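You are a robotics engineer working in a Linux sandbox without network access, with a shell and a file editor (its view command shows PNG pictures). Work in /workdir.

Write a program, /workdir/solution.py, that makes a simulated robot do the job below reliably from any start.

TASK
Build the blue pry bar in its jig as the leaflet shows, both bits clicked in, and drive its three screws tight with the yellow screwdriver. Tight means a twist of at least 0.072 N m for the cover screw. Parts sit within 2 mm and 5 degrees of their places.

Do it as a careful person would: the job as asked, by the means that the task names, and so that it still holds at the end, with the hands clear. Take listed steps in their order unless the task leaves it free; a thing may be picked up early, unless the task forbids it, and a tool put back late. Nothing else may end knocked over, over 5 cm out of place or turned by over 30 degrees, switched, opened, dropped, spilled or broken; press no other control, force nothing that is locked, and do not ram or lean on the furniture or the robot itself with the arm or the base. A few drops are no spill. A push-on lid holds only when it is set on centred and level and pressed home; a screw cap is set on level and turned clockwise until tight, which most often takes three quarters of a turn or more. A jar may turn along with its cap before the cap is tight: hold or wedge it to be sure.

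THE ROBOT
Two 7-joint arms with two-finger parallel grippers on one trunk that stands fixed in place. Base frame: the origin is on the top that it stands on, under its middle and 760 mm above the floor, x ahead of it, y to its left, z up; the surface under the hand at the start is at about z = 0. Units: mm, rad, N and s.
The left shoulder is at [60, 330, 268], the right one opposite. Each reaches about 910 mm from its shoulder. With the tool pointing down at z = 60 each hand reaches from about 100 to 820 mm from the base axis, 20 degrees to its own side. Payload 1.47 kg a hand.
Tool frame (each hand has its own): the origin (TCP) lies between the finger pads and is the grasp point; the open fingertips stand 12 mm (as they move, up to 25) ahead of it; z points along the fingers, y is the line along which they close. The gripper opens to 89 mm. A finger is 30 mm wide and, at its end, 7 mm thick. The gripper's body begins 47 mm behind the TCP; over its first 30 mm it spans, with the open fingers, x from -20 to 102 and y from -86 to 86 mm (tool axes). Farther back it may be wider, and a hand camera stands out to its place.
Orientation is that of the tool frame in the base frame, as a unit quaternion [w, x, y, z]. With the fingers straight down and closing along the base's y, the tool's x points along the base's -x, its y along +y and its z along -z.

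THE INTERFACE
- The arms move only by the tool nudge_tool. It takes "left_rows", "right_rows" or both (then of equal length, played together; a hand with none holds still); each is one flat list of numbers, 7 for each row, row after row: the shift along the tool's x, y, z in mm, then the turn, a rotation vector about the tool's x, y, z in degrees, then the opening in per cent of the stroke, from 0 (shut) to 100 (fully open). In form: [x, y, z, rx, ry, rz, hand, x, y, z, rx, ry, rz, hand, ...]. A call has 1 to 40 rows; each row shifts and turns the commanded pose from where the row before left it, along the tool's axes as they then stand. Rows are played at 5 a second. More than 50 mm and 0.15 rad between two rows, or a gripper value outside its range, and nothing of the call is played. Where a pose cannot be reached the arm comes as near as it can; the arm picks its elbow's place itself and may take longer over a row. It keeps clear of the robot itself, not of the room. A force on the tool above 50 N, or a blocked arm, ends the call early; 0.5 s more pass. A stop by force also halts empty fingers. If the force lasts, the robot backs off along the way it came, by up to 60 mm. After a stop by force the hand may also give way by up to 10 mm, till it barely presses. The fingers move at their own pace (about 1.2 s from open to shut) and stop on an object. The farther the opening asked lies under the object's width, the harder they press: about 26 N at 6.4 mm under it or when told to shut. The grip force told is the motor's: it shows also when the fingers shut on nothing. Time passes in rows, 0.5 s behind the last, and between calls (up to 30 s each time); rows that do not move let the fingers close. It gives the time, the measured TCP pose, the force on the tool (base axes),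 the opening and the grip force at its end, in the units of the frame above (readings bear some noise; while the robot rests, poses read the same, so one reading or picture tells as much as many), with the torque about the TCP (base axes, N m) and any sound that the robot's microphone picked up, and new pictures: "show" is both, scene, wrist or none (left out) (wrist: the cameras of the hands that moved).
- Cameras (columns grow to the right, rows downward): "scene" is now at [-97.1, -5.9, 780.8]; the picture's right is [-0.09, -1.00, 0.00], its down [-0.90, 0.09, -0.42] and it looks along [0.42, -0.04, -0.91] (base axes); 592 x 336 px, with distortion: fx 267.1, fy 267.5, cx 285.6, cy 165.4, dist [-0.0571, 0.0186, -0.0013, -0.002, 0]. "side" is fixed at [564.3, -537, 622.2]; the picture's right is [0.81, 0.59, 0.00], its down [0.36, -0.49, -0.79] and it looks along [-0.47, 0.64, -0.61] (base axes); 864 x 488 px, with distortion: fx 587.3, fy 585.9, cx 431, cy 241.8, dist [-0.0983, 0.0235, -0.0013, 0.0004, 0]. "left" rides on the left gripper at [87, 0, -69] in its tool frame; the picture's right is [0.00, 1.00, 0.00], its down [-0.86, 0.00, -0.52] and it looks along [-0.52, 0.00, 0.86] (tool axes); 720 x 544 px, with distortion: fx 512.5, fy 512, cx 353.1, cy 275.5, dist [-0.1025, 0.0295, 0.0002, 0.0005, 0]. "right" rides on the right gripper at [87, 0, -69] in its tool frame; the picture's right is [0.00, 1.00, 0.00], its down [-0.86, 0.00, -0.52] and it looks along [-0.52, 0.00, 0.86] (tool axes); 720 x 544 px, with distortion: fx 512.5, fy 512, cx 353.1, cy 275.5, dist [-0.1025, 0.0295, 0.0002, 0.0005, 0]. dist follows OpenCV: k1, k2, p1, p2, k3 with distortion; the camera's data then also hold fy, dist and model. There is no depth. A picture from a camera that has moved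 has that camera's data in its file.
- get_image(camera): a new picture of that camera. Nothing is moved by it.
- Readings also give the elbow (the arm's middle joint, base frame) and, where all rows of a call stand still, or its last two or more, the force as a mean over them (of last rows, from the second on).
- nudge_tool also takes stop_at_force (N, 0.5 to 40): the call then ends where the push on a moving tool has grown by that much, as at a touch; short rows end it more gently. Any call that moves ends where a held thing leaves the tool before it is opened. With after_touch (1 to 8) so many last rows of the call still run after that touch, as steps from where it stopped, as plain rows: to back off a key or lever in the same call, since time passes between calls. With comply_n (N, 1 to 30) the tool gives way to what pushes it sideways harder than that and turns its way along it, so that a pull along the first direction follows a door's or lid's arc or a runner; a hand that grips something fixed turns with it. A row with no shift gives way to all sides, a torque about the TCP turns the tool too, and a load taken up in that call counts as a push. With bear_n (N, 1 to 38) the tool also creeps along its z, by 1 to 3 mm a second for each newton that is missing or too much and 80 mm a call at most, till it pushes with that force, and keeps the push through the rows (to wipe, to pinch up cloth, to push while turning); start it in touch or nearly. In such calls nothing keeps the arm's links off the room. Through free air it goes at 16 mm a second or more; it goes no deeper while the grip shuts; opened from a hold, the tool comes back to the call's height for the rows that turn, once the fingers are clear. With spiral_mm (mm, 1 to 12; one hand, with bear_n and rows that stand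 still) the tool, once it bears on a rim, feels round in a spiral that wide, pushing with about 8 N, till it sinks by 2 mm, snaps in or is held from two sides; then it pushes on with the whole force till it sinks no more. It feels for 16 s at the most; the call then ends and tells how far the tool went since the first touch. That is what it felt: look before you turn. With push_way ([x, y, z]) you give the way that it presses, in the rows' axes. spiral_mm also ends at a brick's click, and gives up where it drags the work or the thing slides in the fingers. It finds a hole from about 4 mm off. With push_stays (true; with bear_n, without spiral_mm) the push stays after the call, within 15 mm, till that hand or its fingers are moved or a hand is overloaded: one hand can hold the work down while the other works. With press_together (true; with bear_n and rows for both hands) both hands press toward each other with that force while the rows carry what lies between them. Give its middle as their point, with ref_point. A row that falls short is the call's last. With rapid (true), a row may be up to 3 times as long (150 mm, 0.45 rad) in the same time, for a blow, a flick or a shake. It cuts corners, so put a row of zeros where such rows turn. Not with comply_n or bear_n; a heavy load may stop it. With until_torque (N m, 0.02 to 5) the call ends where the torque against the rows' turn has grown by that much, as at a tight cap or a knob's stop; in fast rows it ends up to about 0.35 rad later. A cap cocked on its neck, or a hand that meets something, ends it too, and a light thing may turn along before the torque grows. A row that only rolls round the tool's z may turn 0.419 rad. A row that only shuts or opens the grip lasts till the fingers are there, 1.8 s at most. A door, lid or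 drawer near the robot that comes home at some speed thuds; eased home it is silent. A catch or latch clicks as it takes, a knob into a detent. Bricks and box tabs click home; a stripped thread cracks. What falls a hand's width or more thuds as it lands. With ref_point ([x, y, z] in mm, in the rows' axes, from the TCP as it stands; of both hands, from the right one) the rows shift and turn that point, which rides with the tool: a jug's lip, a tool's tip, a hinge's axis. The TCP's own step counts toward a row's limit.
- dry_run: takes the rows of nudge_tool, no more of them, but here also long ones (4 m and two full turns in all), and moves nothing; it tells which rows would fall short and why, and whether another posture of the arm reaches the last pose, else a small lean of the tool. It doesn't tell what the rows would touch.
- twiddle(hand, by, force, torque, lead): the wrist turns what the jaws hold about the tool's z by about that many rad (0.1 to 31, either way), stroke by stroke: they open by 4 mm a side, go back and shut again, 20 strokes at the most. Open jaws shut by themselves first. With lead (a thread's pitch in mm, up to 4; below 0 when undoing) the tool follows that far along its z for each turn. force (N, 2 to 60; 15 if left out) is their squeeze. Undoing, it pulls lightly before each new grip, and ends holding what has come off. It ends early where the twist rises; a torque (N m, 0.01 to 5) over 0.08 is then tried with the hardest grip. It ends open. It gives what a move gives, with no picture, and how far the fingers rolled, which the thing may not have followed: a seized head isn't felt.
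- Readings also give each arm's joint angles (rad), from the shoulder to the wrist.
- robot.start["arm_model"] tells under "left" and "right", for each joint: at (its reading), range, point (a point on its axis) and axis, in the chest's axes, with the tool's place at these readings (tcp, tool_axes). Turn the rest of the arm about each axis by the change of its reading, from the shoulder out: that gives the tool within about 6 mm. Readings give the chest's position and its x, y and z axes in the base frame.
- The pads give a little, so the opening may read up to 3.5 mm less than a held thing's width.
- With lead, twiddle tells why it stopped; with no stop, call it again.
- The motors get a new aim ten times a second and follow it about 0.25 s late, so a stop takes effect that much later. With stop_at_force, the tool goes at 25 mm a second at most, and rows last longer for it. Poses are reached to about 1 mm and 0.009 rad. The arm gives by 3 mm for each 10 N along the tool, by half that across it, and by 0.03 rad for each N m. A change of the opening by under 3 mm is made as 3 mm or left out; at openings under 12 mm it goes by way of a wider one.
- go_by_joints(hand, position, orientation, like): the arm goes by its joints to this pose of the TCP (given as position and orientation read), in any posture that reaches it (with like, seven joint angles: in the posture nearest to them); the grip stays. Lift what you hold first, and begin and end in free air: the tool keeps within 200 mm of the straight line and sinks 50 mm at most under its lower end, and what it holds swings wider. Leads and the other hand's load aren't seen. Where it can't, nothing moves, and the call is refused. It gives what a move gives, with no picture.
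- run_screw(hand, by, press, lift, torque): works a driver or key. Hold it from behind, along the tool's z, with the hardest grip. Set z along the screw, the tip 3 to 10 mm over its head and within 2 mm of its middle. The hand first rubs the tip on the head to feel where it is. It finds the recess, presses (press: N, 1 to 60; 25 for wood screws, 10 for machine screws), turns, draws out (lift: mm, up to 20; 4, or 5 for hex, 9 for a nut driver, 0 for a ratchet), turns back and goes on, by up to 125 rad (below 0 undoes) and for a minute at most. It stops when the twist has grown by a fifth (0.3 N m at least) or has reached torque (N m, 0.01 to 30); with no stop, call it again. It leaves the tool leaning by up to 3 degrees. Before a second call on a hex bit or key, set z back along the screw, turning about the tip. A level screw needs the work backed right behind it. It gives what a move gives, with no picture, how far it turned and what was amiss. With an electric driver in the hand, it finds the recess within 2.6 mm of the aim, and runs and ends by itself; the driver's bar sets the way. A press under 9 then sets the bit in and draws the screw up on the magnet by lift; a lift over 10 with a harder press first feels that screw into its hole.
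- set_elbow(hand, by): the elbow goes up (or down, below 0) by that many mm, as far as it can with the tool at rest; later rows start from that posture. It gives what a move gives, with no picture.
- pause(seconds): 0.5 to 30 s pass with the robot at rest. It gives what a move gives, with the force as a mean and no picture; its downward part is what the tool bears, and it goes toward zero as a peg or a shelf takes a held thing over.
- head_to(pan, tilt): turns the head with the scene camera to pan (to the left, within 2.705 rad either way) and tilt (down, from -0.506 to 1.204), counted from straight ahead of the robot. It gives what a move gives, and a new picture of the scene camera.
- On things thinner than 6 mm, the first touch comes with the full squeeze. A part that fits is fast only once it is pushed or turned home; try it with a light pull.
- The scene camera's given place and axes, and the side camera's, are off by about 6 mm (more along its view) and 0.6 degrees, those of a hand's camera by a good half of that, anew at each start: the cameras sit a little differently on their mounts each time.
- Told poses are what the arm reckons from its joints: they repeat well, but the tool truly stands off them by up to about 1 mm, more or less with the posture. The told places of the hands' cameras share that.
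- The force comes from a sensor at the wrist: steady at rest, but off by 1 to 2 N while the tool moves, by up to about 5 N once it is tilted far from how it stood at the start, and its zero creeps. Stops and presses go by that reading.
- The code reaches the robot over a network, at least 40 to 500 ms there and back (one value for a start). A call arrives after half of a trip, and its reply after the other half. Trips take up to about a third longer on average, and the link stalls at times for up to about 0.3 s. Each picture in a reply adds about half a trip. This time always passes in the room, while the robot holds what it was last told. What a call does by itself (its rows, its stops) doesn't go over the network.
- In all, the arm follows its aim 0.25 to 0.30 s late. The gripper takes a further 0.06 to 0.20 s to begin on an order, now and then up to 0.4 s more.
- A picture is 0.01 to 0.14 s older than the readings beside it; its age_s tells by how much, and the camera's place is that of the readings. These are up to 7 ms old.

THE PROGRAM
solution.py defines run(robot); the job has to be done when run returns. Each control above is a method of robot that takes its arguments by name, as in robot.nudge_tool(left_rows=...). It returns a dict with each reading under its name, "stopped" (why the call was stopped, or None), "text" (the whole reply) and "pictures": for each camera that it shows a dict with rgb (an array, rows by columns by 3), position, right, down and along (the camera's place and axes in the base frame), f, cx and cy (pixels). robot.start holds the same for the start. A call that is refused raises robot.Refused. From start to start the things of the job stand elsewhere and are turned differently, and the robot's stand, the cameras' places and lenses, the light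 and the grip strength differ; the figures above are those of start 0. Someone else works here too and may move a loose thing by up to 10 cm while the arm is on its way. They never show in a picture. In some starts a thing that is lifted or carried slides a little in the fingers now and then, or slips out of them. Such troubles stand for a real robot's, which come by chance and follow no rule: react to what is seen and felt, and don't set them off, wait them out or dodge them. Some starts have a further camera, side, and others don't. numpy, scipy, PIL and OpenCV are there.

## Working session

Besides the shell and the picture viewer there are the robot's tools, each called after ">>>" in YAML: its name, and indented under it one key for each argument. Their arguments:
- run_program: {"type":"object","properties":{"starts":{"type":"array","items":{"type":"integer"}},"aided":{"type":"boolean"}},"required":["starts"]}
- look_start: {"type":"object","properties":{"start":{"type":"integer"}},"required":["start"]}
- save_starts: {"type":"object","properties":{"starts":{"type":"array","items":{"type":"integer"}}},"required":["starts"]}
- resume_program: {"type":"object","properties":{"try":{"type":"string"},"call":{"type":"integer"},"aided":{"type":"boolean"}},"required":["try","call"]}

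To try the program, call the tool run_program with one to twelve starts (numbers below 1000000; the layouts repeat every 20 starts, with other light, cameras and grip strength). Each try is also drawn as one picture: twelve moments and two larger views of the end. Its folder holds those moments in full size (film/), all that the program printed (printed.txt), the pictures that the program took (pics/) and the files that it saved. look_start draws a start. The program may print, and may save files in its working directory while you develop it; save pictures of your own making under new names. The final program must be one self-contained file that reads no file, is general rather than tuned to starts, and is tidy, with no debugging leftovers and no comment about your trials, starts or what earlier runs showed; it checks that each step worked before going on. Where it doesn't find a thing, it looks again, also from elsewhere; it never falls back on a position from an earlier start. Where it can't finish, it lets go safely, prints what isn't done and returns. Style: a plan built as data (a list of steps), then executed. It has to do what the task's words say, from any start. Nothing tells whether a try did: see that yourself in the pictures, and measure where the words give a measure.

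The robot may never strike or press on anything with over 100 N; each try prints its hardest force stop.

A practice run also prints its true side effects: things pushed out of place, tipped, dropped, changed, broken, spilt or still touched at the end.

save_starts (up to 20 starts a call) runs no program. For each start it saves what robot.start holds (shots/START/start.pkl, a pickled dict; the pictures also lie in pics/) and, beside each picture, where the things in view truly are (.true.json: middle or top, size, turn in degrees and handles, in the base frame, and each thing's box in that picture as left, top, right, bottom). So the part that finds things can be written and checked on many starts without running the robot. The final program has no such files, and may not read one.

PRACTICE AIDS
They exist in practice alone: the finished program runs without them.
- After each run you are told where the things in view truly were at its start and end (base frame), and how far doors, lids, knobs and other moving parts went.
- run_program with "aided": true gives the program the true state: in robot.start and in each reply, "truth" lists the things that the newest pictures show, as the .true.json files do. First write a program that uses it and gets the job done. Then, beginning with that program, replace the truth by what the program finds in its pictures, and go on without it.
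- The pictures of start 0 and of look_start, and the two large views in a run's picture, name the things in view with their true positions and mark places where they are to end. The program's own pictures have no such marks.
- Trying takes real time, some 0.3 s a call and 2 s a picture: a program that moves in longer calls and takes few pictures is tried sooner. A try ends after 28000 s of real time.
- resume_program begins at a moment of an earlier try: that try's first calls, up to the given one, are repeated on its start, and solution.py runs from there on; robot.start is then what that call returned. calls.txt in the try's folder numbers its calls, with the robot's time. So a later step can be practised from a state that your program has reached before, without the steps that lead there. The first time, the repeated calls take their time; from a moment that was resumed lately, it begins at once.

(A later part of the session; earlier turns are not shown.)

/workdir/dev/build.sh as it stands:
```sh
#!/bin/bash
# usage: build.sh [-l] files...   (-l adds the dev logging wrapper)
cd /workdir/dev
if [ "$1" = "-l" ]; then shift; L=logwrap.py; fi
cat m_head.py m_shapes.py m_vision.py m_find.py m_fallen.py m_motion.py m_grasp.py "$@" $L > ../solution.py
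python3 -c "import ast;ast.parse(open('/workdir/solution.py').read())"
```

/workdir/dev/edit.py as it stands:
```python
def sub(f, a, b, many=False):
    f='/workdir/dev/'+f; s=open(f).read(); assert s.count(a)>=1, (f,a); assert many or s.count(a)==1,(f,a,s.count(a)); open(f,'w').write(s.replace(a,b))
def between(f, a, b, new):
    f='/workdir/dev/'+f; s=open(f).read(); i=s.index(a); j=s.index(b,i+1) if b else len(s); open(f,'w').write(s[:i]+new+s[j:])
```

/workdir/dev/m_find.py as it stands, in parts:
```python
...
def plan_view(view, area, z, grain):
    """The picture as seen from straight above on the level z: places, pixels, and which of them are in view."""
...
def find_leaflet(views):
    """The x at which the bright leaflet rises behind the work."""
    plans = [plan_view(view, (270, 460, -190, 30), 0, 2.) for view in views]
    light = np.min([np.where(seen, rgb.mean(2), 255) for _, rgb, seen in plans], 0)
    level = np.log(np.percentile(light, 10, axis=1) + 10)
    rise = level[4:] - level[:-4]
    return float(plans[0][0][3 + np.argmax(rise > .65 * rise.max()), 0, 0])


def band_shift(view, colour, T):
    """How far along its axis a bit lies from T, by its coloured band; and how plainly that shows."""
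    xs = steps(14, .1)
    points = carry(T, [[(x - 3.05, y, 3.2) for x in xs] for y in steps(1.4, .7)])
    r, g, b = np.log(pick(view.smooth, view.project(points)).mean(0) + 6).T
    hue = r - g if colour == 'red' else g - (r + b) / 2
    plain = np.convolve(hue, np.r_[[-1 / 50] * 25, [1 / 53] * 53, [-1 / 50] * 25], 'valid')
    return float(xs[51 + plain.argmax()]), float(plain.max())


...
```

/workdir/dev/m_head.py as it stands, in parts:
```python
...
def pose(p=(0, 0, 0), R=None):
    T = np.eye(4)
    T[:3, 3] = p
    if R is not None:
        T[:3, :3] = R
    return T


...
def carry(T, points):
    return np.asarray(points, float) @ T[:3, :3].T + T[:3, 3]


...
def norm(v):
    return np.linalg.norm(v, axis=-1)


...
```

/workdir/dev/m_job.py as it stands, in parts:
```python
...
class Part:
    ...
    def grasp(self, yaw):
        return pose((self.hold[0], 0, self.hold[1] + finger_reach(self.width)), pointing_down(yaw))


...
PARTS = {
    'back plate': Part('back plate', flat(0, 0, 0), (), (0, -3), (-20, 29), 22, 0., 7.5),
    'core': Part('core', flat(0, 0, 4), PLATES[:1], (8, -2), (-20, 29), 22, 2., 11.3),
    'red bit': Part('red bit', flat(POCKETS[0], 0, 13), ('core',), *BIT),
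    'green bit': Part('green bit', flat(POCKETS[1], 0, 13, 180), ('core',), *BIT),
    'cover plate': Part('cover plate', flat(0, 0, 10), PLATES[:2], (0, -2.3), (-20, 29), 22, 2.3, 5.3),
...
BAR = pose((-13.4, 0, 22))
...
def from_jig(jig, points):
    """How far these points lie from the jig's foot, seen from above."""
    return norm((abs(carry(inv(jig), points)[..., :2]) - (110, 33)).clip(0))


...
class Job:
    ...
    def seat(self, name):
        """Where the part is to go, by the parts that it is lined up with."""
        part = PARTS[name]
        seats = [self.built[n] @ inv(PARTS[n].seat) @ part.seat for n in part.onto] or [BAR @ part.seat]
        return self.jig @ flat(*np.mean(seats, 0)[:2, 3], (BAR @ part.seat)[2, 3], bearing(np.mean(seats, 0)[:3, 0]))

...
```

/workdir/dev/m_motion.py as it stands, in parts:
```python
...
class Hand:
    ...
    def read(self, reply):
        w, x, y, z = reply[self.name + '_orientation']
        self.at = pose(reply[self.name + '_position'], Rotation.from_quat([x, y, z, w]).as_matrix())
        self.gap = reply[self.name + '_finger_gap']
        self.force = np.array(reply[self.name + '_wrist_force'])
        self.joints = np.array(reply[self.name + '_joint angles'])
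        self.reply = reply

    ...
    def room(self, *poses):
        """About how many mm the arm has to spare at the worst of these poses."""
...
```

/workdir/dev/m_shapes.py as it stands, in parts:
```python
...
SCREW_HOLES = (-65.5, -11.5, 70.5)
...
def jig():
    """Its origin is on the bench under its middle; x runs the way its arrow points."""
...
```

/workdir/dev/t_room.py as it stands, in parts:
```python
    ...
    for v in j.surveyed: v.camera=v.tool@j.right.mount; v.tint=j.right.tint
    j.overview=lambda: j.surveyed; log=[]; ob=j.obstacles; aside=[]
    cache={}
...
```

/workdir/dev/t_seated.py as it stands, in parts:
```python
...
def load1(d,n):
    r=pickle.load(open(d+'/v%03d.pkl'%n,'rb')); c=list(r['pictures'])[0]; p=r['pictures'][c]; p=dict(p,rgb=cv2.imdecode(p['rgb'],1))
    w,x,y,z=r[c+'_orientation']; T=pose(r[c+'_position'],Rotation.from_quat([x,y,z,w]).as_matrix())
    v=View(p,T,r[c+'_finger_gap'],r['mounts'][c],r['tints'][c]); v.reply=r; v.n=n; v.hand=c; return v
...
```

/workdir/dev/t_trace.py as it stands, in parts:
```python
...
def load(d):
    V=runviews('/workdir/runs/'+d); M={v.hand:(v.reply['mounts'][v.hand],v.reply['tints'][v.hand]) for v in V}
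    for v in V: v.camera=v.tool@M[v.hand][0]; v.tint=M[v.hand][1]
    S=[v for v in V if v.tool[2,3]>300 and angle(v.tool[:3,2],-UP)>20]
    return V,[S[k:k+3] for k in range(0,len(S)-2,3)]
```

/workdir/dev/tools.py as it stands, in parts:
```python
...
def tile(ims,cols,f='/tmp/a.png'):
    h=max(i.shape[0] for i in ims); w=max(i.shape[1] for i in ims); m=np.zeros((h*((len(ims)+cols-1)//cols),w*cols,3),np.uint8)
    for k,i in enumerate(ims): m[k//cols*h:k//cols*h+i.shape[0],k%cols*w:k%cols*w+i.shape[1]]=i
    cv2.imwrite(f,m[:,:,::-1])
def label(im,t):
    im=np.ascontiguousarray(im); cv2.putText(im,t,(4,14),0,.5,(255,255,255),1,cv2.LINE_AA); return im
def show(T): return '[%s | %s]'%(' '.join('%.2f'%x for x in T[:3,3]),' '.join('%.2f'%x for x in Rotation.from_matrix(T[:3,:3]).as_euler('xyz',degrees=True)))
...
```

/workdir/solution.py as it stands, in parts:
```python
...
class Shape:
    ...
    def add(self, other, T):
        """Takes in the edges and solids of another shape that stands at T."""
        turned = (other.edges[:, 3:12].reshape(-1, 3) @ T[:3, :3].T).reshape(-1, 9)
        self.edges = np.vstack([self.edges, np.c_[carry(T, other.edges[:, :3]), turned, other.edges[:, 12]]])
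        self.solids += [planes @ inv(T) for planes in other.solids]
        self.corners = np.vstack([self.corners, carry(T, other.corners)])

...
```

```bash
cd /workdir && cat > dev/t_room2.py <<'EOF'
exec(open('/workdir/dev/t_room.py').read().split("    j.set_driver_aside")[0]+'''
    pts,mar=ob(False); least=np.minimum(mar,from_jig(j.jig,pts)-2); print(d,show(j.jig),j.right.leaflet,j.left.leaflet)
    for dx in range(60,104,8):
        row=[]
        for dy in range(-24,70,8):
            s=np.array([dx,dy,0.]); jig=pose(s)@j.jig
            free=all((from_jig(pose(t*s)@j.jig,pts)>=least).all() for t in (1,.75,.5,.25))
            rooms=[max(h.room(jig@BAR@p.seat@p.grasp(a)) for a in (0,180) for h in (j.left,j.right)) for p in PARTS.values()]
            holes=carry(jig@BAR,[(x,0,0) for x in SCREW_HOLES])
            near=min(norm((holes-c)[:,:2]).min()-r for c,r in((j.right.shoulder,165),(j.left.shoulder,220),(np.zeros(3),135)))
            row.append('%s%3d/%d/%2d'%(' ' if free else '#',min(rooms),np.argmin(rooms),near))
        print(dx,' '.join(row))
    k=np.argsort(from_jig(pose((84,8,0))@j.jig,pts)-least)[:3]; print(pts[k].round(),least[k])
''')
EOF
OMP_NUM_THREADS=1 timeout 500 python3 -u dev/t_room2.py 130 410
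```

```text
/workdir/runs/032_start130 [166.11 -278.75 0.00 | 0.00 0.00 95.82] 330.0 330.0
60   -9/5/ 3   -9/6/ 3   -8/6/ 4   -7/6/ 5   -4/6/ 7 #  0/6/ 8 #  3/6/ 9 #  5/6/ 9 #  5/6/ 9 #  8/6/10 # 13/6/11 # 18/6/12
68   -1/5/11   -2/6/11   -3/6/12    0/6/13    3/6/14 #  7/6/16 # 11/6/17 # 13/6/17 # 13/6/17 # 16/6/18 # 21/6/19 # 26/6/20
76    3/5/19    5/6/19    4/6/20    2/6/21    9/6/22 # 15/6/24 # 19/6/25 # 21/6/25 # 21/6/25 # 24/6/26 # 29/6/27 # 34/6/28
84    7/5/27    8/5/27   11/6/28   10/6/29    9/6/30 # 14/6/32 # 22/6/33 # 29/6/33 # 29/6/33 # 32/6/34 # 37/6/35 # 42/6/36
92   15/5/35   14/5/35   14/5/36   18/6/37   17/6/38 # 17/6/40 # 20/6/41 # 27/6/41 # 35/6/41 # 40/6/42 # 45/6/43 # 48/0/44
100 # 23/5/43 # 22/5/43 # 22/5/44 # 21/5/45 # 25/6/46 # 25/6/47 # 24/6/49 # 25/6/49 # 32/6/49 # 40/6/50 # 40/0/51 # 40/0/52
[[ 271. -149.    7.]
 [ 267. -149.    7.]
 [ 275. -149.    7.]] [8. 8. 8.]
/workdir/runs/037_start410 [167.83 -281.12 0.00 | 0.00 0.00 95.51] 298.0 298.0
60   -8/5/ 5   -8/6/ 5   -6/6/ 5   -6/6/ 6   -3/6/ 8 #  0/6/ 9 #  3/6/10 #  6/6/10 #  6/6/10 #  8/6/11 # 13/6/12 # 18/6/13
68 # -1/5/13 #  0/6/13 # -2/6/13 #  1/6/14 #  4/6/16 #  7/6/17 # 11/6/18 # 14/6/18 # 14/6/18 # 16/6/19 # 21/6/20 # 26/6/21
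76 #  1/5/21 #  7/6/21 #  5/6/21 #  4/6/22 #  6/6/23 # 14/6/25 # 19/6/26 # 22/6/26 # 22/6/26 # 24/6/27 # 29/6/28 # 30/0/29
84 #  9/5/29 #  8/5/29 # 13/6/29 # 12/6/30 # 11/6/31 # 12/6/33 # 19/6/34 # 22/0/34 # 22/0/34 # 22/0/35 # 22/0/36 # 22/0/37
92 # 14/0/37 # 14/0/37 # 14/0/37 # 14/0/38 # 14/0/39 # 14/0/41 # 14/0/42 # 14/0/42 # 14/0/42 # 14/0/43 # 14/0/44 # 14/0/45
100 #  6/0/45 #  6/0/45 #  6/0/45 #  6/0/46 #  6/0/47 #  6/0/49 #  6/0/50 #  6/0/50 #  6/0/50 #  6/0/51 #  6/0/52 #  6/0/53
[[ 298. -380.    0.]
 [ 298. -370.    0.]
 [ 298. -360.    0.]] [25. 25. 25.]
```

```bash
cd /workdir && cat > dev/t_leaf.py <<'EOF'
exec(open('/workdir/dev/t_seated.py').read().split('if __name__')[0])
ims=[]
for d in sorted(glob.glob('/workdir/runs/03[237]_*'),key=lambda d:int(d.split('start')[1])%20):
    st=pickle.load(open(d+'/state02.pkl','rb')); ns=sorted(int(f[-7:-4]) for f in glob.glob(d+'/v*.pkl')); ns=[n for n in ns if n<=st['call']]
    res=[]
    for nn in (ns[:3],ns[3:6]):
        views=[load1(d,n) for n in nn]
        for v in views: v.camera=v.tool@st['hands'][v.hand]['mount']
        res.append(find_leaflet(views))
    k=int(d.split('start')[1]); print(k%20,k,res)
    if k in (130,410):
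        plans=[plan_view(v,(200,460,-330,150),0,1.) for v in views]
        ims+=[label((rgb*seen[...,None]).astype(np.uint8)[::-1,::-1].copy(),str(k)) for _,rgb,seen in plans]
        plans = [plan_view(view, (270, 460, -190, 30), 0, 2.) for view in views]
        light = np.min([np.where(seen, rgb.mean(2), 255) for _, rgb, seen in plans], 0)
        print(np.percentile(light, 10, axis=1).round()[:60].astype(int).tolist())
tile(ims,3)
EOF
OMP_NUM_THREADS=1 timeout 500 python3 -u dev/t_leaf.py
```

```text
0 120 [382.0, 384.0]
1 121 [382.0, 386.0]
2 122 [380.0, 380.0]
2 402 [380.0, 378.0]
3 123 [380.0, 380.0]
4 124 [320.0, 318.0]
4 404 [322.0, 320.0]
5 125 [384.0, 382.0]
6 126 [380.0, 382.0]
7 127 [384.0, 382.0]
8 128 [384.0, 382.0]
9 129 [382.0, 382.0]
10 130 [328.0, 330.0]
[77, 75, 66, 55, 60, 56, 49, 72, 67, 53, 45, 60, 68, 68, 69, 75, 79, 79, 87, 88, 70, 52, 49, 48, 50, 52, 49, 40, 30, 36, 105, 114, 105, 100, 81, 79, 83, 86, 89, 91, 91, 86, 81, 58, 53, 49, 45, 43, 42, 43, 42, 44, 46, 42, 39, 44, 48, 47, 40, 40]
10 410 [330.0, 298.0]
[109, 104, 91, 78, 66, 69, 62, 55, 70, 70, 56, 43, 60, 75, 83, 99, 109, 97, 95, 100, 102, 85, 56, 57, 56, 56, 63, 55, 45, 34, 42, 97, 100, 94, 90, 74, 77, 79, 79, 84, 83, 87, 84, 79, 67, 51, 49, 44, 44, 43, 42, 42, 50, 49, 42, 42, 42, 42, 43, 40]
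11 131 [382.0, 384.0]
12 132 [328.0, 332.0]
12 412 [328.0, 332.0]
13 133 [380.0, 382.0]
14 134 [324.0, 384.0]
14 414 [382.0, 380.0]
15 135 [332.0, 332.0]
15 415 [332.0, 330.0]
16 136 [382.0, 380.0]
17 137 [380.0, 382.0]
18 418 [382.0, 380.0]
19 419 [380.0, 382.0]
```

View /tmp/a.png

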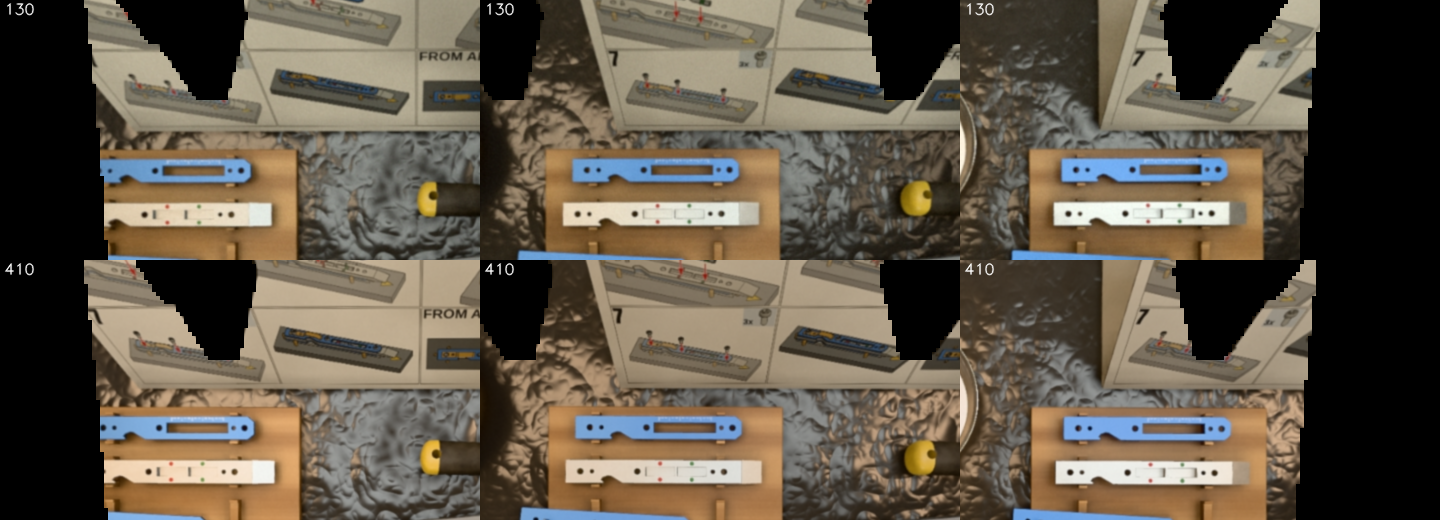

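```bash
cd /workdir && cat > dev/t_leaf2.py <<'EOF'
exec(open('/workdir/dev/t_seated.py').read().split('if __name__')[0])
TRUE={4:320,10:330,12:330,15:332}
data=[]
for d in sorted(glob.glob('/workdir/runs/03[237]_*'),key=lambda d:int(d.split('start')[1])%20):
    st=pickle.load(open(d+'/state02.pkl','rb')); ns=sorted(int(f[-7:-4]) for f in glob.glob(d+'/v*.pkl')); ns=[n for n in ns if n<=st['call']]
    for nn in (ns[:3],ns[3:6]):
        views=[load1(d,n) for n in nn]
        for v in views: v.camera=v.tool@st['hands'][v.hand]['mount']
        plans=[plan_view(view,(270,460,-260,40),0,2.) for view in views]
        k=int(d.split('start')[1]); data.append((k,TRUE.get(k%20,382),np.min([np.where(seen,rgb.mean(2),255) for _,rgb,seen in plans],0)))
xs=np.arange(270,460,2)
def old(l):
    level=np.log(np.percentile(l[:,35:145],10,axis=1)+10); return level[4:]-level[:-4]
def col(p,y0=35,n=4):
    def f(l):
        L=np.log(l[:,y0:145]+10); r=np.percentile(L[n:]-L[:-n],p,axis=1); return r[:len(l)-4]
    return f
for name,f in [('old',old)]+[('col%d,%d,%d'%(p,y,n),col(p,y,n)) for p in (5,10,20,30) for y in (35,10) for n in (2,3,4)]:
    m=[]
    for k,t,l in data:
        r=f(l); x=xs[3:3+len(r)]; true=r[abs(x-t)<9].max(); m.append((r[x<t-12].max()/true,r[x>t+12].max()/true,true,k))
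    m=np.array(m); print(name,'before',np.sort(m[:,0])[-3:].round(2),'after',np.sort(m[:,1])[-3:].round(2),'true min',m[:,2].min().round(2))
EOF
OMP_NUM_THREADS=1 timeout 500 python3 -u dev/t_leaf2.py
```

```text
old before [0.6  0.67 0.84] after [0.94 0.97 0.99] true min 0.7
col5,35,2 before [ 1.83  2.79 29.13] after [ 0.71  2.53 20.51] true min -0.08
col5,35,3 before [-0.09  0.7   4.08] after [0.35 0.38 1.91] true min -0.09
col5,35,4 before [-0.08  0.36 29.79] after [ 0.16  0.31 32.98] true min -0.08
col5,10,2 before [ 8.25 53.49 55.33] after [0.86 4.46 8.98] true min -0.09
col5,10,3 before [ 11.52  68.61 486.04] after [4.23 5.52 9.88] true min -0.07
col5,10,4 before [ 7.94  9.57 13.3 ] after [0.37 2.87 3.19] true min -0.23
col10,35,2 before [-0.03 -0.01  0.02] after [0.11 0.11 0.2 ] true min 0.09
col10,35,3 before [-0.01 -0.01  0.  ] after [0.14 0.19 0.25] true min 0.07
col10,35,4 before [-0.01 -0.01  0.04] after [0.18 0.23 0.31] true min 0.08
col10,10,2 before [-0.    0.54 32.18] after [0.56 0.8  1.05] true min -0.01
col10,10,3 before [0.04 0.06 0.09] after [0.64 0.82 1.33] true min 0.03
col10,10,4 before [-0.02  0.    0.42] after [0.43 0.67 1.25] true min 0.05
col20,35,2 before [0.07 0.08 0.1 ] after [0.14 0.21 0.3 ] true min 0.2
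col20,35,3 before [0.11 0.12 0.15] after [0.35 0.37 0.45] true min 0.16
col20,35,4 before [0.18 0.19 0.28] after [0.47 0.6  1.1 ] true min 0.27
col20,10,2 before [0.09 0.1  0.26] after [0.14 0.16 0.23] true min 0.09
col20,10,3 before [0.3  0.32 0.35] after [0.38 0.47 0.5 ] true min 0.16
col20,10,4 before [0.19 0.33 0.36] after [0.44 0.47 0.66] true min 0.26
col30,35,2 before [0.16 0.17 0.18] after [0.53 0.53 0.88] true min 0.24
col30,35,3 before [0.22 0.23 0.26] after [0.66 0.71 1.01] true min 0.21
col30,35,4 before [0.27 0.37 0.44] after [0.79 0.84 1.18] true min 0.32
col30,10,2 before [0.2  0.2  0.24] after [0.39 0.51 0.53] true min 0.19
col30,10,3 before [0.24 0.34 0.36] after [0.67 0.67 0.78] true min 0.23
col30,10,4 before [0.28 0.48 0.58] after [0.75 0.81 0.87] true min 0.3
```

```bash
cd /workdir && cat > /tmp/fix4.py <<'EOF'
exec(open('/workdir/dev/edit.py').read())
between('m_find.py', "    light = np.min([np.where(seen, rgb.mean(2), 255) for _, rgb, seen in plans], 0)\n    level", "\n\ndef band_shift", '''    light = np.log(np.min([np.where(seen, rgb.mean(2), 255) for _, rgb, seen in plans], 0) + 10)
    return float(plans[0][0][1 + np.percentile(light[2:] - light[:-2], 20, axis=1).argmax(), 0, 0])
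''')
sub('m_find.py', "The x at which the bright leaflet rises behind the work.", "The x of the long, straight edge at which the bright leaflet rises behind the work.")
sub('t_room.py', "    j.overview=", "    j.left.leaflet=j.right.leaflet=find_leaflet(j.surveyed)\n    j.overview=")
EOF
python3 /tmp/fix4.py; OMP_NUM_THREADS=1 timeout 500 python3 -u dev/t_leaf.py | grep -v '^\[' | tr '\n' ' '; OMP_NUM_THREADS=1 timeout 500 python3 -u dev/t_room.py 130 410 124 404 132 135 122 418
```

```text
0 120 [380.0, 382.0] 1 121 [380.0, 382.0] 2 122 [380.0, 380.0] 2 402 [378.0, 378.0] 3 123 [380.0, 380.0] 4 124 [318.0, 318.0] 4 404 [322.0, 318.0] 5 125 [382.0, 382.0] 6 126 [380.0, 382.0] 7 127 [382.0, 382.0] 8 128 [382.0, 380.0] 9 129 [380.0, 380.0] 10 130 [328.0, 330.0] 10 410 [330.0, 332.0] 11 131 [380.0, 382.0] 12 132 [328.0, 332.0] 12 412 [328.0, 332.0] 13 133 [378.0, 382.0] 14 134 [380.0, 384.0] 14 414 [382.0, 380.0] 15 135 [332.0, 330.0] 15 415 [332.0, 328.0] 16 136 [380.0, 380.0] 17 137 [380.0, 380.0] 18 418 [380.0, 380.0] 19 419 [378.0, 380.0] 10 [ 166. -279.] ['aside', [84.0, 8.0]] 10.8s 41/2 46/5 46/6 63/16 41/5 26/5 7/9 35/6 73/28
10 [ 168. -281.] ['aside', [84.0, 0.0]] 11.1s 36/2 41/4 40/6 60/13 36/4 21/7 -3/12 30/6 70/24
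4 [ 185. -250.] ['aside', [52.0, 0.0]] 9.9s 55/5 52/3 52/5 31/-7 55/8 69/32 74/48 61/16 12/-11
4 [ 183. -247.] ['aside', [56.0, 0.0]] 10.1s 57/9 56/7 56/9 35/-4 59/12 69/36 70/53 65/20 16/-8
12 [ 187. -251.] ['aside', [48.0, 12.0]] 10.6s 59/9 55/6 56/9 37/-5 59/12 69/37 77/54 64/20 17/-11
15 [ 150. -192.] [[40.0, 40.0]] 3.5s 49/37 45/31 45/34 30/6 49/39 74/75 76/76 55/51 24/-10
2 [ 198. -256.] [[36.0, 20.0]] 3.8s 60/10 55/7 56/9 38/-6 60/12 69/38 77/55 63/21 18/-12
18 [ 220. -266.] [[24.0, 0.0]] 4.0s 42/0 45/1 44/3 52/5 42/3 32/12 11/20 38/6 58/12
```

```bash
cd /workdir && dev/build.sh -l m_job.py && tar czf bak/dev_$(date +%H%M).tgz dev/*.py dev/*.sh && python3 - <<'EOF'
import builtins, ast
src=open('/workdir/solution.py').read(); tree=ast.parse(src)
defined=set(dir(builtins))
for n in ast.walk(tree):
    if isinstance(n,(ast.FunctionDef,ast.ClassDef)): defined.add(n.name)
    if isinstance(n,ast.Name) and isinstance(n.ctx,ast.Store): defined.add(n.id)
    if isinstance(n,ast.arg): defined.add(n.arg)
    if isinstance(n,ast.alias): defined.add((n.asname or n.name).split('.')[0])
    if isinstance(n,ast.ExceptHandler) and n.name: defined.add(n.name)
print({n.id for n in ast.walk(tree) if isinstance(n,ast.Name)}-defined)
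EOF
sed -n '/def slide_jig(self/,/def slide_jig_back/p' dev/m_job.py | tail -32
```

```text
{'LOG'}
        self.use(hand)
        dbg('slide', hand.name, grasp, hand.room(self.jig @ grasp))
        hand.opening = STROKE
        self.see_jig([hand.look(*self.travel(raised(self.jig @ grasp, 70)))])
        goal = levelled(self.jig) @ grasp
        hand.opening = 80
        hand.go(raised(goal, 25))
        need(hand.feel(goal, 5, 2) < 3, 'a finger met something beside the jig')
        unloaded = hand.force[2]
        hand.grip(0)
        need(abs(hand.gap - 65) < 4, 'the fingers missed the jig')
        start = hand.at
        for rise in (3.5, 1.5, 1.5, 1.5):
            hand.go(raised(hand.aim, rise), step=1.8)
            dbg('  lifted', unloaded - hand.force[2], (hand.at - start)[2, 3])
            if unloaded - hand.force[2] > 8 or (hand.at - start)[2, 3] > 1.5:
                break
        for _ in range(4):
            before, rest = hand.at, (shift - (hand.at - start)[:3, 3]) * (1, 1, 0)
            hand.feel(pose(rest) @ hand.aim, 25, 2.5)
            dbg('  slid', rest, (hand.at - start)[:3, 3], hand.force, hand.gap, bool(hand.reply['stopped']))
            if apart(hand.at, pose(shift) @ start) < 4 or apart(hand.at, before) < 1.5:
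                break
        hand.go(pose(((hand.at - hand.aim)[:3, 3]) * (1, 1, 0)) @ at_height(hand.aim, start[2, 3] + .5), step=1.8)
        moved_by = (hand.at - start)[:3, 3] * (1, 1, 0)
        self.jig, self.slid = pose(moved_by) @ self.jig, self.slid + moved_by
        hand.grip(80)
        hand.go(raised(hand.aim, 25), step=8)
        hand.opening = STROKE
        self.see_jig([hand.look(raised(hand.aim, 45))])

    def slide_jig_back(self):
```

>>> run_program:
  starts: [430,420,421,423,425,426,427,428]
  aided: true

```text
start 430: the program ran to its end; ended at 2263 s after 1062 calls; force stops 0; side effects: none; picture: runs/039_start430/film.png
truly, at the start (base frame, mm): pry bar jig middle [167.0, -279.0, 15.0], turned 96.0 degrees; pry bar back plate middle [196.0, 19.0, 24.0], turned -94.0 degrees; pry bar core middle [246.0, -35.0, 19.0], turned -90.0 degrees; pry bar cover plate middle [288.0, -30.0, 17.0], turned -90.0 degrees; pocket clip middle [162.0, 39.0, 19.0], turned -90.0 degrees; red banded bit middle [162.0, -15.0, 19.0], turned -90.0 degrees; green banded bit middle [162.0, -46.0, 19.0], turned -90.0 degrees; cover screw middle [162.0, -79.0, 18.0], turned -90.0 degrees; cover screw middle [162.0, -107.0, 18.0], turned -90.0 degrees; cover screw middle [144.0, -146.0, 16.0], turned -70.0 degrees; pry bar leaflet middle [425.0, -200.0, 133.0], turned -90.0 degrees; cross screwdriver middle [258.0, -371.0, 15.0], turned -91.0 degrees; parts board middle [225.0, -35.0, 11.0], turned -90.0 degrees; threadlocker cap middle [535.0, -530.0, 67.0], turned -80.0 degrees; size eight star bit middle [422.0, -582.0, 23.0], turned 0.0 degrees; wallet middle [610.0, -30.0, 9.0], turned -83.0 degrees
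truly, at the end (base frame, mm): pry bar jig middle [173.0, -281.0, 15.0], turned 97.0 degrees; pry bar back plate middle [175.0, -294.0, 30.0], turned 97.0 degrees; pry bar core middle [173.0, -280.0, 29.0], turned 97.0 degrees; pry bar cover plate middle [288.0, -30.0, 17.0], turned -90.0 degrees; pocket clip middle [162.0, 39.0, 19.0], turned -90.0 degrees; red banded bit middle [174.0, -285.0, 30.0], turned 97.0 degrees; green banded bit middle [170.0, -255.0, 30.0], turned 97.0 degrees; cover screw middle [162.0, -79.0, 18.0], turned -90.0 degrees; cover screw middle [162.0, -107.0, 18.0], turned -90.0 degrees; cover screw middle [144.0, -146.0, 16.0], turned -70.0 degrees
truly, parts that move: calliper slide slides from 0 (shut) to 100 (open) mm: -0 at the start, -0 to -0 on the way, -0 at the end; kitchen scale tare button slides from 0 (shut) to 2 (open) mm: -0 at the start, -0 to -0 on the way, -0 at the end; surface cleaner bottle trigger turns from 0 (shut) to 20 (open) degrees: -0 at the start, -0 to -0 on the way, -0 at the end
Could not click the green bit in: the green bit does not click in.
Not done: click the green bit in; set the cover plate over the pins; set the clip on the rear pin; look over the bench again; set the rear screw in its hole; set the middle screw in its hole; set the front screw in its hole; drive the rear screw tight; drive the middle screw tight; drive the front screw tight.

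start 420: the program ran to its end; ended at 1384 s after 370 calls; force stops 0; side effects: none; picture: runs/039_start420/film.png
truly, at the start (base frame, mm): pry bar jig middle [195.0, -109.0, 15.0], turned -118.0 degrees; pry bar back plate middle [249.0, 180.0, 24.0], turned 92.0 degrees; pry bar core middle [290.0, 176.0, 19.0], turned -88.0 degrees; pry bar cover plate middle [332.0, 183.0, 17.0], turned -88.0 degrees; pocket clip middle [204.0, 247.0, 19.0], turned -88.0 degrees; red banded bit middle [205.0, 193.0, 19.0], turned -88.0 degrees; green banded bit middle [207.0, 162.0, 19.0], turned -88.0 degrees; cover screw middle [201.0, 29.0, 8.0], turned -154.0 degrees; cover screw middle [209.0, 101.0, 18.0], turned -88.0 degrees; cover screw middle [210.0, 73.0, 18.0], turned -88.0 degrees; pry bar leaflet middle [475.0, 0.0, 133.0], turned -90.0 degrees; steel parts dish middle [360.0, 405.0, 21.0], turned -90.0 degrees; cross screwdriver middle [321.0, -167.0, 15.0], turned -97.0 degrees; wristwatch middle [610.0, -140.0, 5.0], turned -93.0 degrees; bunch of keys middle [630.0, 40.0, 3.0], turned -60.0 degrees; kitchen scale tare button middle [392.0, 570.0, 19.0], slid to -0.0 (shut 0.0, open 2.0)
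truly, at the end (base frame, mm): pry bar jig middle [195.0, -109.0, 15.0], turned -118.0 degrees; pry bar back plate middle [201.0, -98.0, 30.0], turned -119.0 degrees; pry bar core middle [195.0, -109.0, 29.0], turned -119.0 degrees; pry bar cover plate middle [201.0, -97.0, 33.0], turned -119.0 degrees; pocket clip middle [223.0, -56.0, 38.0], turned -121.0 degrees; red banded bit middle [197.0, -105.0, 30.0], turned -119.0 degrees; green banded bit middle [182.0, -132.0, 30.0], turned -119.0 degrees; cover screw middle [233.0, -40.0, 32.0], turned 60.0 degrees; cover screw middle [168.0, -159.0, 31.0], turned 123.0 degrees; cover screw middle [207.0, -87.0, 31.0], turned 120.0 degrees
truly, parts that move: kitchen scale tare button slides from 0 (shut) to 2 (open) mm: -0 at the start, -0 to -0 on the way, -0 at the end; calliper slide slides from 0 (shut) to 100 (open) mm: -0 at the start, -0 to -0 on the way, -0 at the end
The pry bar is built.

start 421: the program ran to its end; ended at 1874 s after 450 calls; force stops 0; side effects: none; picture: runs/039_start421/film.png
truly, at the start (base frame, mm): pry bar jig middle [235.0, -200.0, 15.0], turned -90.0 degrees; pry bar back plate middle [333.0, 129.0, 27.0], turned 99.0 degrees; pry bar core middle [287.0, 69.0, 19.0], turned -90.0 degrees; pry bar cover plate middle [329.0, 75.0, 17.0], turned -90.0 degrees; pocket clip middle [203.0, 144.0, 19.0], turned -90.0 degrees; red banded bit middle [203.0, 90.0, 19.0], turned -90.0 degrees; green banded bit middle [203.0, 59.0, 19.0], turned -90.0 degrees; cover screw middle [203.0, 26.0, 18.0], turned -90.0 degrees; cover screw middle [203.0, -2.0, 18.0], turned -90.0 degrees; cover screw middle [202.0, -30.0, 18.0], turned -90.0 degrees; pry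 bar leaflet middle [475.0, -100.0, 133.0], turned -90.0 degrees; cross screwdriver middle [337.0, -257.0, 15.0], turned -86.0 degrees; parts board middle [266.0, 69.0, 11.0], turned -90.0 degrees; steel parts dish middle [360.0, 305.0, 21.0], turned -90.0 degrees; size eight star bit middle [472.0, -482.0, 23.0], turned 0.0 degrees; threadlocker stick middle [585.0, -430.0, 34.0], turned -80.0 degrees
truly, at the end (base frame, mm): pry bar jig middle [235.0, -200.0, 15.0], turned -90.0 degrees; pry bar back plate middle [235.0, -187.0, 30.0], turned -90.0 degrees; pry bar core middle [235.0, -200.0, 29.0], turned -90.0 degrees; pry bar cover plate middle [235.0, -187.0, 33.0], turned -90.0 degrees; pocket clip middle [236.0, -141.0, 38.0], turned -89.0 degrees; red banded bit middle [235.0, -197.0, 30.0], turned -90.0 degrees; green banded bit middle [235.0, -228.0, 30.0], turned -90.0 degrees; cover screw middle [234.0, -257.0, 31.0], turned 146.0 degrees; cover screw middle [236.0, -121.0, 32.0], turned 151.0 degrees; cover screw middle [235.0, -175.0, 31.0], turned 29.0 degrees
truly, parts that move: calliper slide slides from 0 (shut) to 100 (open) mm: -0 at the start, -0 to -0 on the way, -0 at the end; kitchen scale tare button slides from 0 (shut) to 2 (open) mm: -0 at the start, -0 to -0 on the way, -0 at the end
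The pry bar is built.

start 423: the program ran to its end; ended at 1244 s after 376 calls; force stops 0; side effects: none; picture: runs/039_start423/film.png
truly, at the start (base frame, mm): pry bar jig middle [195.0, -146.0, 15.0], turned -87.0 degrees; pry bar back plate middle [242.0, 185.0, 24.0], turned -94.0 degrees; pry bar core middle [284.0, 177.0, 19.0], turned -94.0 degrees; pry bar cover plate middle [326.0, 180.0, 17.0], turned -94.0 degrees; pocket clip middle [205.0, 257.0, 19.0], turned -94.0 degrees; red banded bit middle [201.0, 203.0, 19.0], turned -94.0 degrees; green banded bit middle [199.0, 172.0, 19.0], turned -94.0 degrees; cover screw middle [194.0, 33.0, 8.0], turned -161.0 degrees; cover screw middle [193.0, 83.0, 18.0], turned -94.0 degrees; pry bar leaflet middle [475.0, 0.0, 133.0], turned -90.0 degrees; tip-end screw middle [437.0, 591.0, 25.0], turned -103.0 degrees; steel parts dish middle [360.0, 405.0, 21.0], turned -90.0 degrees; cross bit middle [443.0, 615.0, 24.0], turned -103.0 degrees; bunch of keys middle [630.0, 40.0, 3.0], turned -60.0 degrees; pocket pry bar middle [448.0, 638.0, 22.0], turned -103.0 degrees; flat bit middle [451.0, 649.0, 24.0], turned -103.0 degrees
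truly, at the end (base frame, mm): pry bar jig middle [195.0, -146.0, 15.0], turned -87.0 degrees; pry bar back plate middle [194.0, -134.0, 31.0], turned -87.0 degrees; pry bar core middle [195.0, -148.0, 31.0], turned -87.0 degrees; pry bar cover plate middle [194.0, -134.0, 35.0], turned -87.0 degrees; pocket clip middle [192.0, -88.0, 38.0], turned -88.0 degrees; red banded bit middle [195.0, -144.0, 32.0], turned -87.0 degrees; green banded bit middle [196.0, -175.0, 33.0], turned -87.0 degrees; cover screw middle [191.0, -69.0, 32.0], turned 90.0 degrees; cover screw middle [198.0, -205.0, 34.0], turned 146.0 degrees; cover screw middle [194.0, -123.0, 32.0], turned -23.0 degrees
truly, parts that move: calliper slide slides from 0 (shut) to 100 (open) mm: -0 at the start, -0 to -0 on the way, -0 at the end
The pry bar is built.

start 425: the program ran to its end; ended at 1260 s after 357 calls; force stops 0; side effects: none; picture: runs/039_start425/film.png
truly, at the start (base frame, mm): pry bar jig middle [210.0, -197.0, 15.0], turned -84.0 degrees; pry bar back plate middle [254.0, 70.0, 24.0], turned -90.0 degrees; pry bar core middle [296.0, 65.0, 19.0], turned -90.0 degrees; pry bar cover plate middle [338.0, 71.0, 17.0], turned -90.0 degrees; pocket clip middle [212.0, 139.0, 19.0], turned -90.0 degrees; red banded bit middle [212.0, 85.0, 19.0], turned -90.0 degrees; green banded bit middle [212.0, 54.0, 19.0], turned -90.0 degrees; cover screw middle [212.0, 21.0, 18.0], turned -90.0 degrees; cover screw middle [212.0, -7.0, 18.0], turned -90.0 degrees; cover screw middle [212.0, -35.0, 18.0], turned -90.0 degrees; pry bar leaflet middle [475.0, -100.0, 133.0], turned -90.0 degrees; cross screwdriver middle [336.0, -262.0, 15.0], turned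 -90.0 degrees; parts board middle [275.0, 65.0, 11.0], turned -90.0 degrees; wristwatch middle [610.0, -240.0, 5.0], turned -93.0 degrees; threadlocker cap middle [585.0, -430.0, 67.0], turned -80.0 degrees; steel parts dish middle [360.0, 305.0, 21.0], turned -90.0 degrees
truly, at the end (base frame, mm): pry bar jig middle [210.0, -197.0, 15.0], turned -84.0 degrees; pry bar back plate middle [209.0, -184.0, 30.0], turned -84.0 degrees; pry bar core middle [210.0, -198.0, 29.0], turned -84.0 degrees; pry bar cover plate middle [208.0, -184.0, 33.0], turned -84.0 degrees; pocket clip middle [204.0, -139.0, 38.0], turned -84.0 degrees; red banded bit middle [210.0, -194.0, 30.0], turned -84.0 degrees; green banded bit middle [213.0, -225.0, 30.0], turned -84.0 degrees; cover screw middle [202.0, -119.0, 32.0], turned 168.0 degrees; cover screw middle [216.0, -254.0, 31.0], turned 154.0 degrees; cover screw middle [207.0, -173.0, 31.0], turned 72.0 degrees
truly, parts that move: calliper slide slides from 0 (shut) to 100 (open) mm: -0 at the start, -0 to -0 on the way, -0 at the end; kitchen scale tare button slides from 0 (shut) to 2 (open) mm: -0 at the start, -0 to -0 on the way, -0 at the end
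The pry bar is built.

start 426: the program ran to its end; ended at 2763 s after 671 calls; force stops 0; side effects: none; picture: runs/039_start426/film.png
truly, at the start (base frame, mm): pry bar jig middle [235.0, -250.0, 15.0], turned -90.0 degrees; pry bar back plate middle [254.0, 24.0, 24.0], turned -89.0 degrees; pry bar core middle [296.0, 20.0, 19.0], turned -89.0 degrees; pry bar cover plate middle [338.0, 27.0, 17.0], turned -89.0 degrees; pocket clip middle [210.0, 92.0, 19.0], turned -89.0 degrees; red banded bit middle [212.0, 38.0, 19.0], turned -89.0 degrees; green banded bit middle [212.0, 7.0, 19.0], turned -89.0 degrees; cover screw middle [213.0, -26.0, 18.0], turned -89.0 degrees; cover screw middle [214.0, -54.0, 18.0], turned -89.0 degrees; cover screw middle [215.0, -82.0, 18.0], turned -89.0 degrees; pry bar leaflet middle [475.0, -150.0, 133.0], turned -90.0 degrees; parts board middle [275.0, 19.0, 11.0], turned -89.0 degrees; cross screwdriver middle [309.0, -318.0, 15.0], turned -88.0 degrees; steel parts dish middle [360.0, 255.0, 21.0], turned -90.0 degrees; wallet middle [660.0, 20.0, 9.0], turned -83.0 degrees; threadlocker cap middle [585.0, -480.0, 67.0], turned -80.0 degrees
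truly, at the end (base frame, mm): pry bar jig middle [235.0, -250.0, 15.0], turned -90.0 degrees; pry bar back plate middle [235.0, -237.0, 30.0], turned -90.0 degrees; pry bar core middle [235.0, -251.0, 29.0], turned -91.0 degrees; pry bar cover plate middle [235.0, -237.0, 33.0], turned -90.0 degrees; pocket clip middle [235.0, -191.0, 38.0], turned -91.0 degrees; red banded bit middle [235.0, -249.0, 30.0], turned -91.0 degrees; green banded bit middle [235.0, -278.0, 31.0], turned -91.0 degrees; cover screw middle [236.0, -172.0, 32.0], turned 139.0 degrees; cover screw middle [235.0, -308.0, 31.0], turned 137.0 degrees; cover screw middle [235.0, -226.0, 31.0], turned 149.0 degrees
truly, parts that move: calliper slide slides from 0 (shut) to 100 (open) mm: -0 at the start, -0 to -0 on the way, -0 at the end; kitchen scale tare button slides from 0 (shut) to 2 (open) mm: -0 at the start, -0 to -0 on the way, -0 at the end
The pry bar is built.

start 427: the program ran to its end; ended at 1372 s after 354 calls; force stops 0; side effects: none; picture: runs/039_start427/film.png
truly, at the start (base frame, mm): pry bar jig middle [206.0, -150.0, 15.0], turned -100.0 degrees; pry bar back plate middle [242.0, 164.0, 24.0], turned -92.0 degrees; pry bar core middle [283.0, 157.0, 19.0], turned -92.0 degrees; pry bar cover plate middle [325.0, 162.0, 17.0], turned -92.0 degrees; pocket clip middle [202.0, 234.0, 19.0], turned -92.0 degrees; red banded bit middle [200.0, 180.0, 19.0], turned -92.0 degrees; green banded bit middle [199.0, 149.0, 19.0], turned -92.0 degrees; cover screw middle [198.0, 116.0, 18.0], turned -92.0 degrees; cover screw middle [197.0, 88.0, 18.0], turned -92.0 degrees; cover screw middle [196.0, 60.0, 18.0], turned -92.0 degrees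; pry bar leaflet middle [475.0, 0.0, 133.0], turned -90.0 degrees; cross screwdriver middle [319.0, -170.0, 15.0], turned -103.0 degrees; steel parts dish middle [360.0, 405.0, 21.0], turned -90.0 degrees; parts board middle [262.0, 158.0, 11.0], turned -92.0 degrees; vernier calliper middle [219.0, 452.0, 3.0], turned -90.0 degrees; threadlocker cap middle [585.0, -330.0, 67.0], turned -80.0 degrees
truly, at the end (base frame, mm): pry bar jig middle [206.0, -150.0, 15.0], turned -100.0 degrees; pry bar back plate middle [208.0, -140.0, 31.0], turned -100.0 degrees; pry bar core middle [206.0, -153.0, 31.0], turned -100.0 degrees; pry bar cover plate middle [208.0, -140.0, 35.0], turned -100.0 degrees; pocket clip middle [216.0, -95.0, 38.0], turned -100.0 degrees; red banded bit middle [207.0, -150.0, 32.0], turned -100.0 degrees; green banded bit middle [201.0, -179.0, 33.0], turned -100.0 degrees; cover screw middle [196.0, -209.0, 34.0], turned 132.0 degrees; cover screw middle [210.0, -128.0, 32.0], turned 142.0 degrees; cover screw middle [220.0, -75.0, 32.0], turned 142.0 degrees
truly, parts that move: calliper slide slides from 0 (shut) to 100 (open) mm: -0 at the start, -0 to -0 on the way, -0 at the end; kitchen scale tare button slides from 0 (shut) to 2 (open) mm: -0 at the start, -0 to -0 on the way, -0 at the end
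The pry bar is built.

start 428: the program ran to its end; ended at 1250 s after 344 calls; force stops 0; side effects: none; picture: runs/039_start428/film.png
truly, at the start (base frame, mm): pry bar jig middle [218.0, -177.0, 15.0], turned -65.0 degrees; pry bar back plate middle [254.0, 70.0, 24.0], turned -90.0 degrees; pry bar core middle [296.0, 65.0, 19.0], turned -90.0 degrees; pry bar cover plate middle [338.0, 71.0, 17.0], turned -90.0 degrees; pocket clip middle [212.0, 139.0, 19.0], turned -90.0 degrees; red banded bit middle [212.0, 85.0, 19.0], turned -90.0 degrees; green banded bit middle [212.0, 54.0, 19.0], turned -90.0 degrees; cover screw middle [212.0, 21.0, 18.0], turned -90.0 degrees; cover screw middle [212.0, -7.0, 18.0], turned -90.0 degrees; cover screw middle [212.0, -35.0, 18.0], turned -90.0 degrees; pry bar leaflet middle [475.0, -100.0, 133.0], turned -90.0 degrees; cross screwdriver middle [331.0, -259.0, 15.0], turned -88.0 degrees; steel parts dish middle [360.0, 305.0, 21.0], turned -90.0 degrees; parts board middle [275.0, 65.0, 11.0], turned -90.0 degrees; threadlocker cap middle [585.0, -430.0, 67.0], turned -80.0 degrees; wallet middle [660.0, 70.0, 9.0], turned -83.0 degrees
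truly, at the end (base frame, mm): pry bar jig middle [218.0, -177.0, 15.0], turned -65.0 degrees; pry bar back plate middle [212.0, -165.0, 30.0], turned -65.0 degrees; pry bar core middle [218.0, -177.0, 29.0], turned -65.0 degrees; pry bar cover plate middle [212.0, -165.0, 33.0], turned -65.0 degrees; pocket clip middle [194.0, -123.0, 38.0], turned -62.0 degrees; red banded bit middle [217.0, -174.0, 30.0], turned -65.0 degrees; green banded bit middle [229.0, -201.0, 30.0], turned -65.0 degrees; cover screw middle [208.0, -155.0, 31.0], turned -3.0 degrees; cover screw middle [185.0, -106.0, 32.0], turned -179.0 degrees; cover screw middle [242.0, -229.0, 31.0], turned 89.0 degrees
truly, parts that move: calliper slide slides from 0 (shut) to 100 (open) mm: -0 at the start, -0 to -0 on the way, -0 at the end; kitchen scale tare button slides from 0 (shut) to 2 (open) mm: -0 at the start, -0 to -0 on the way, -0 at the end
The pry bar is built.
```

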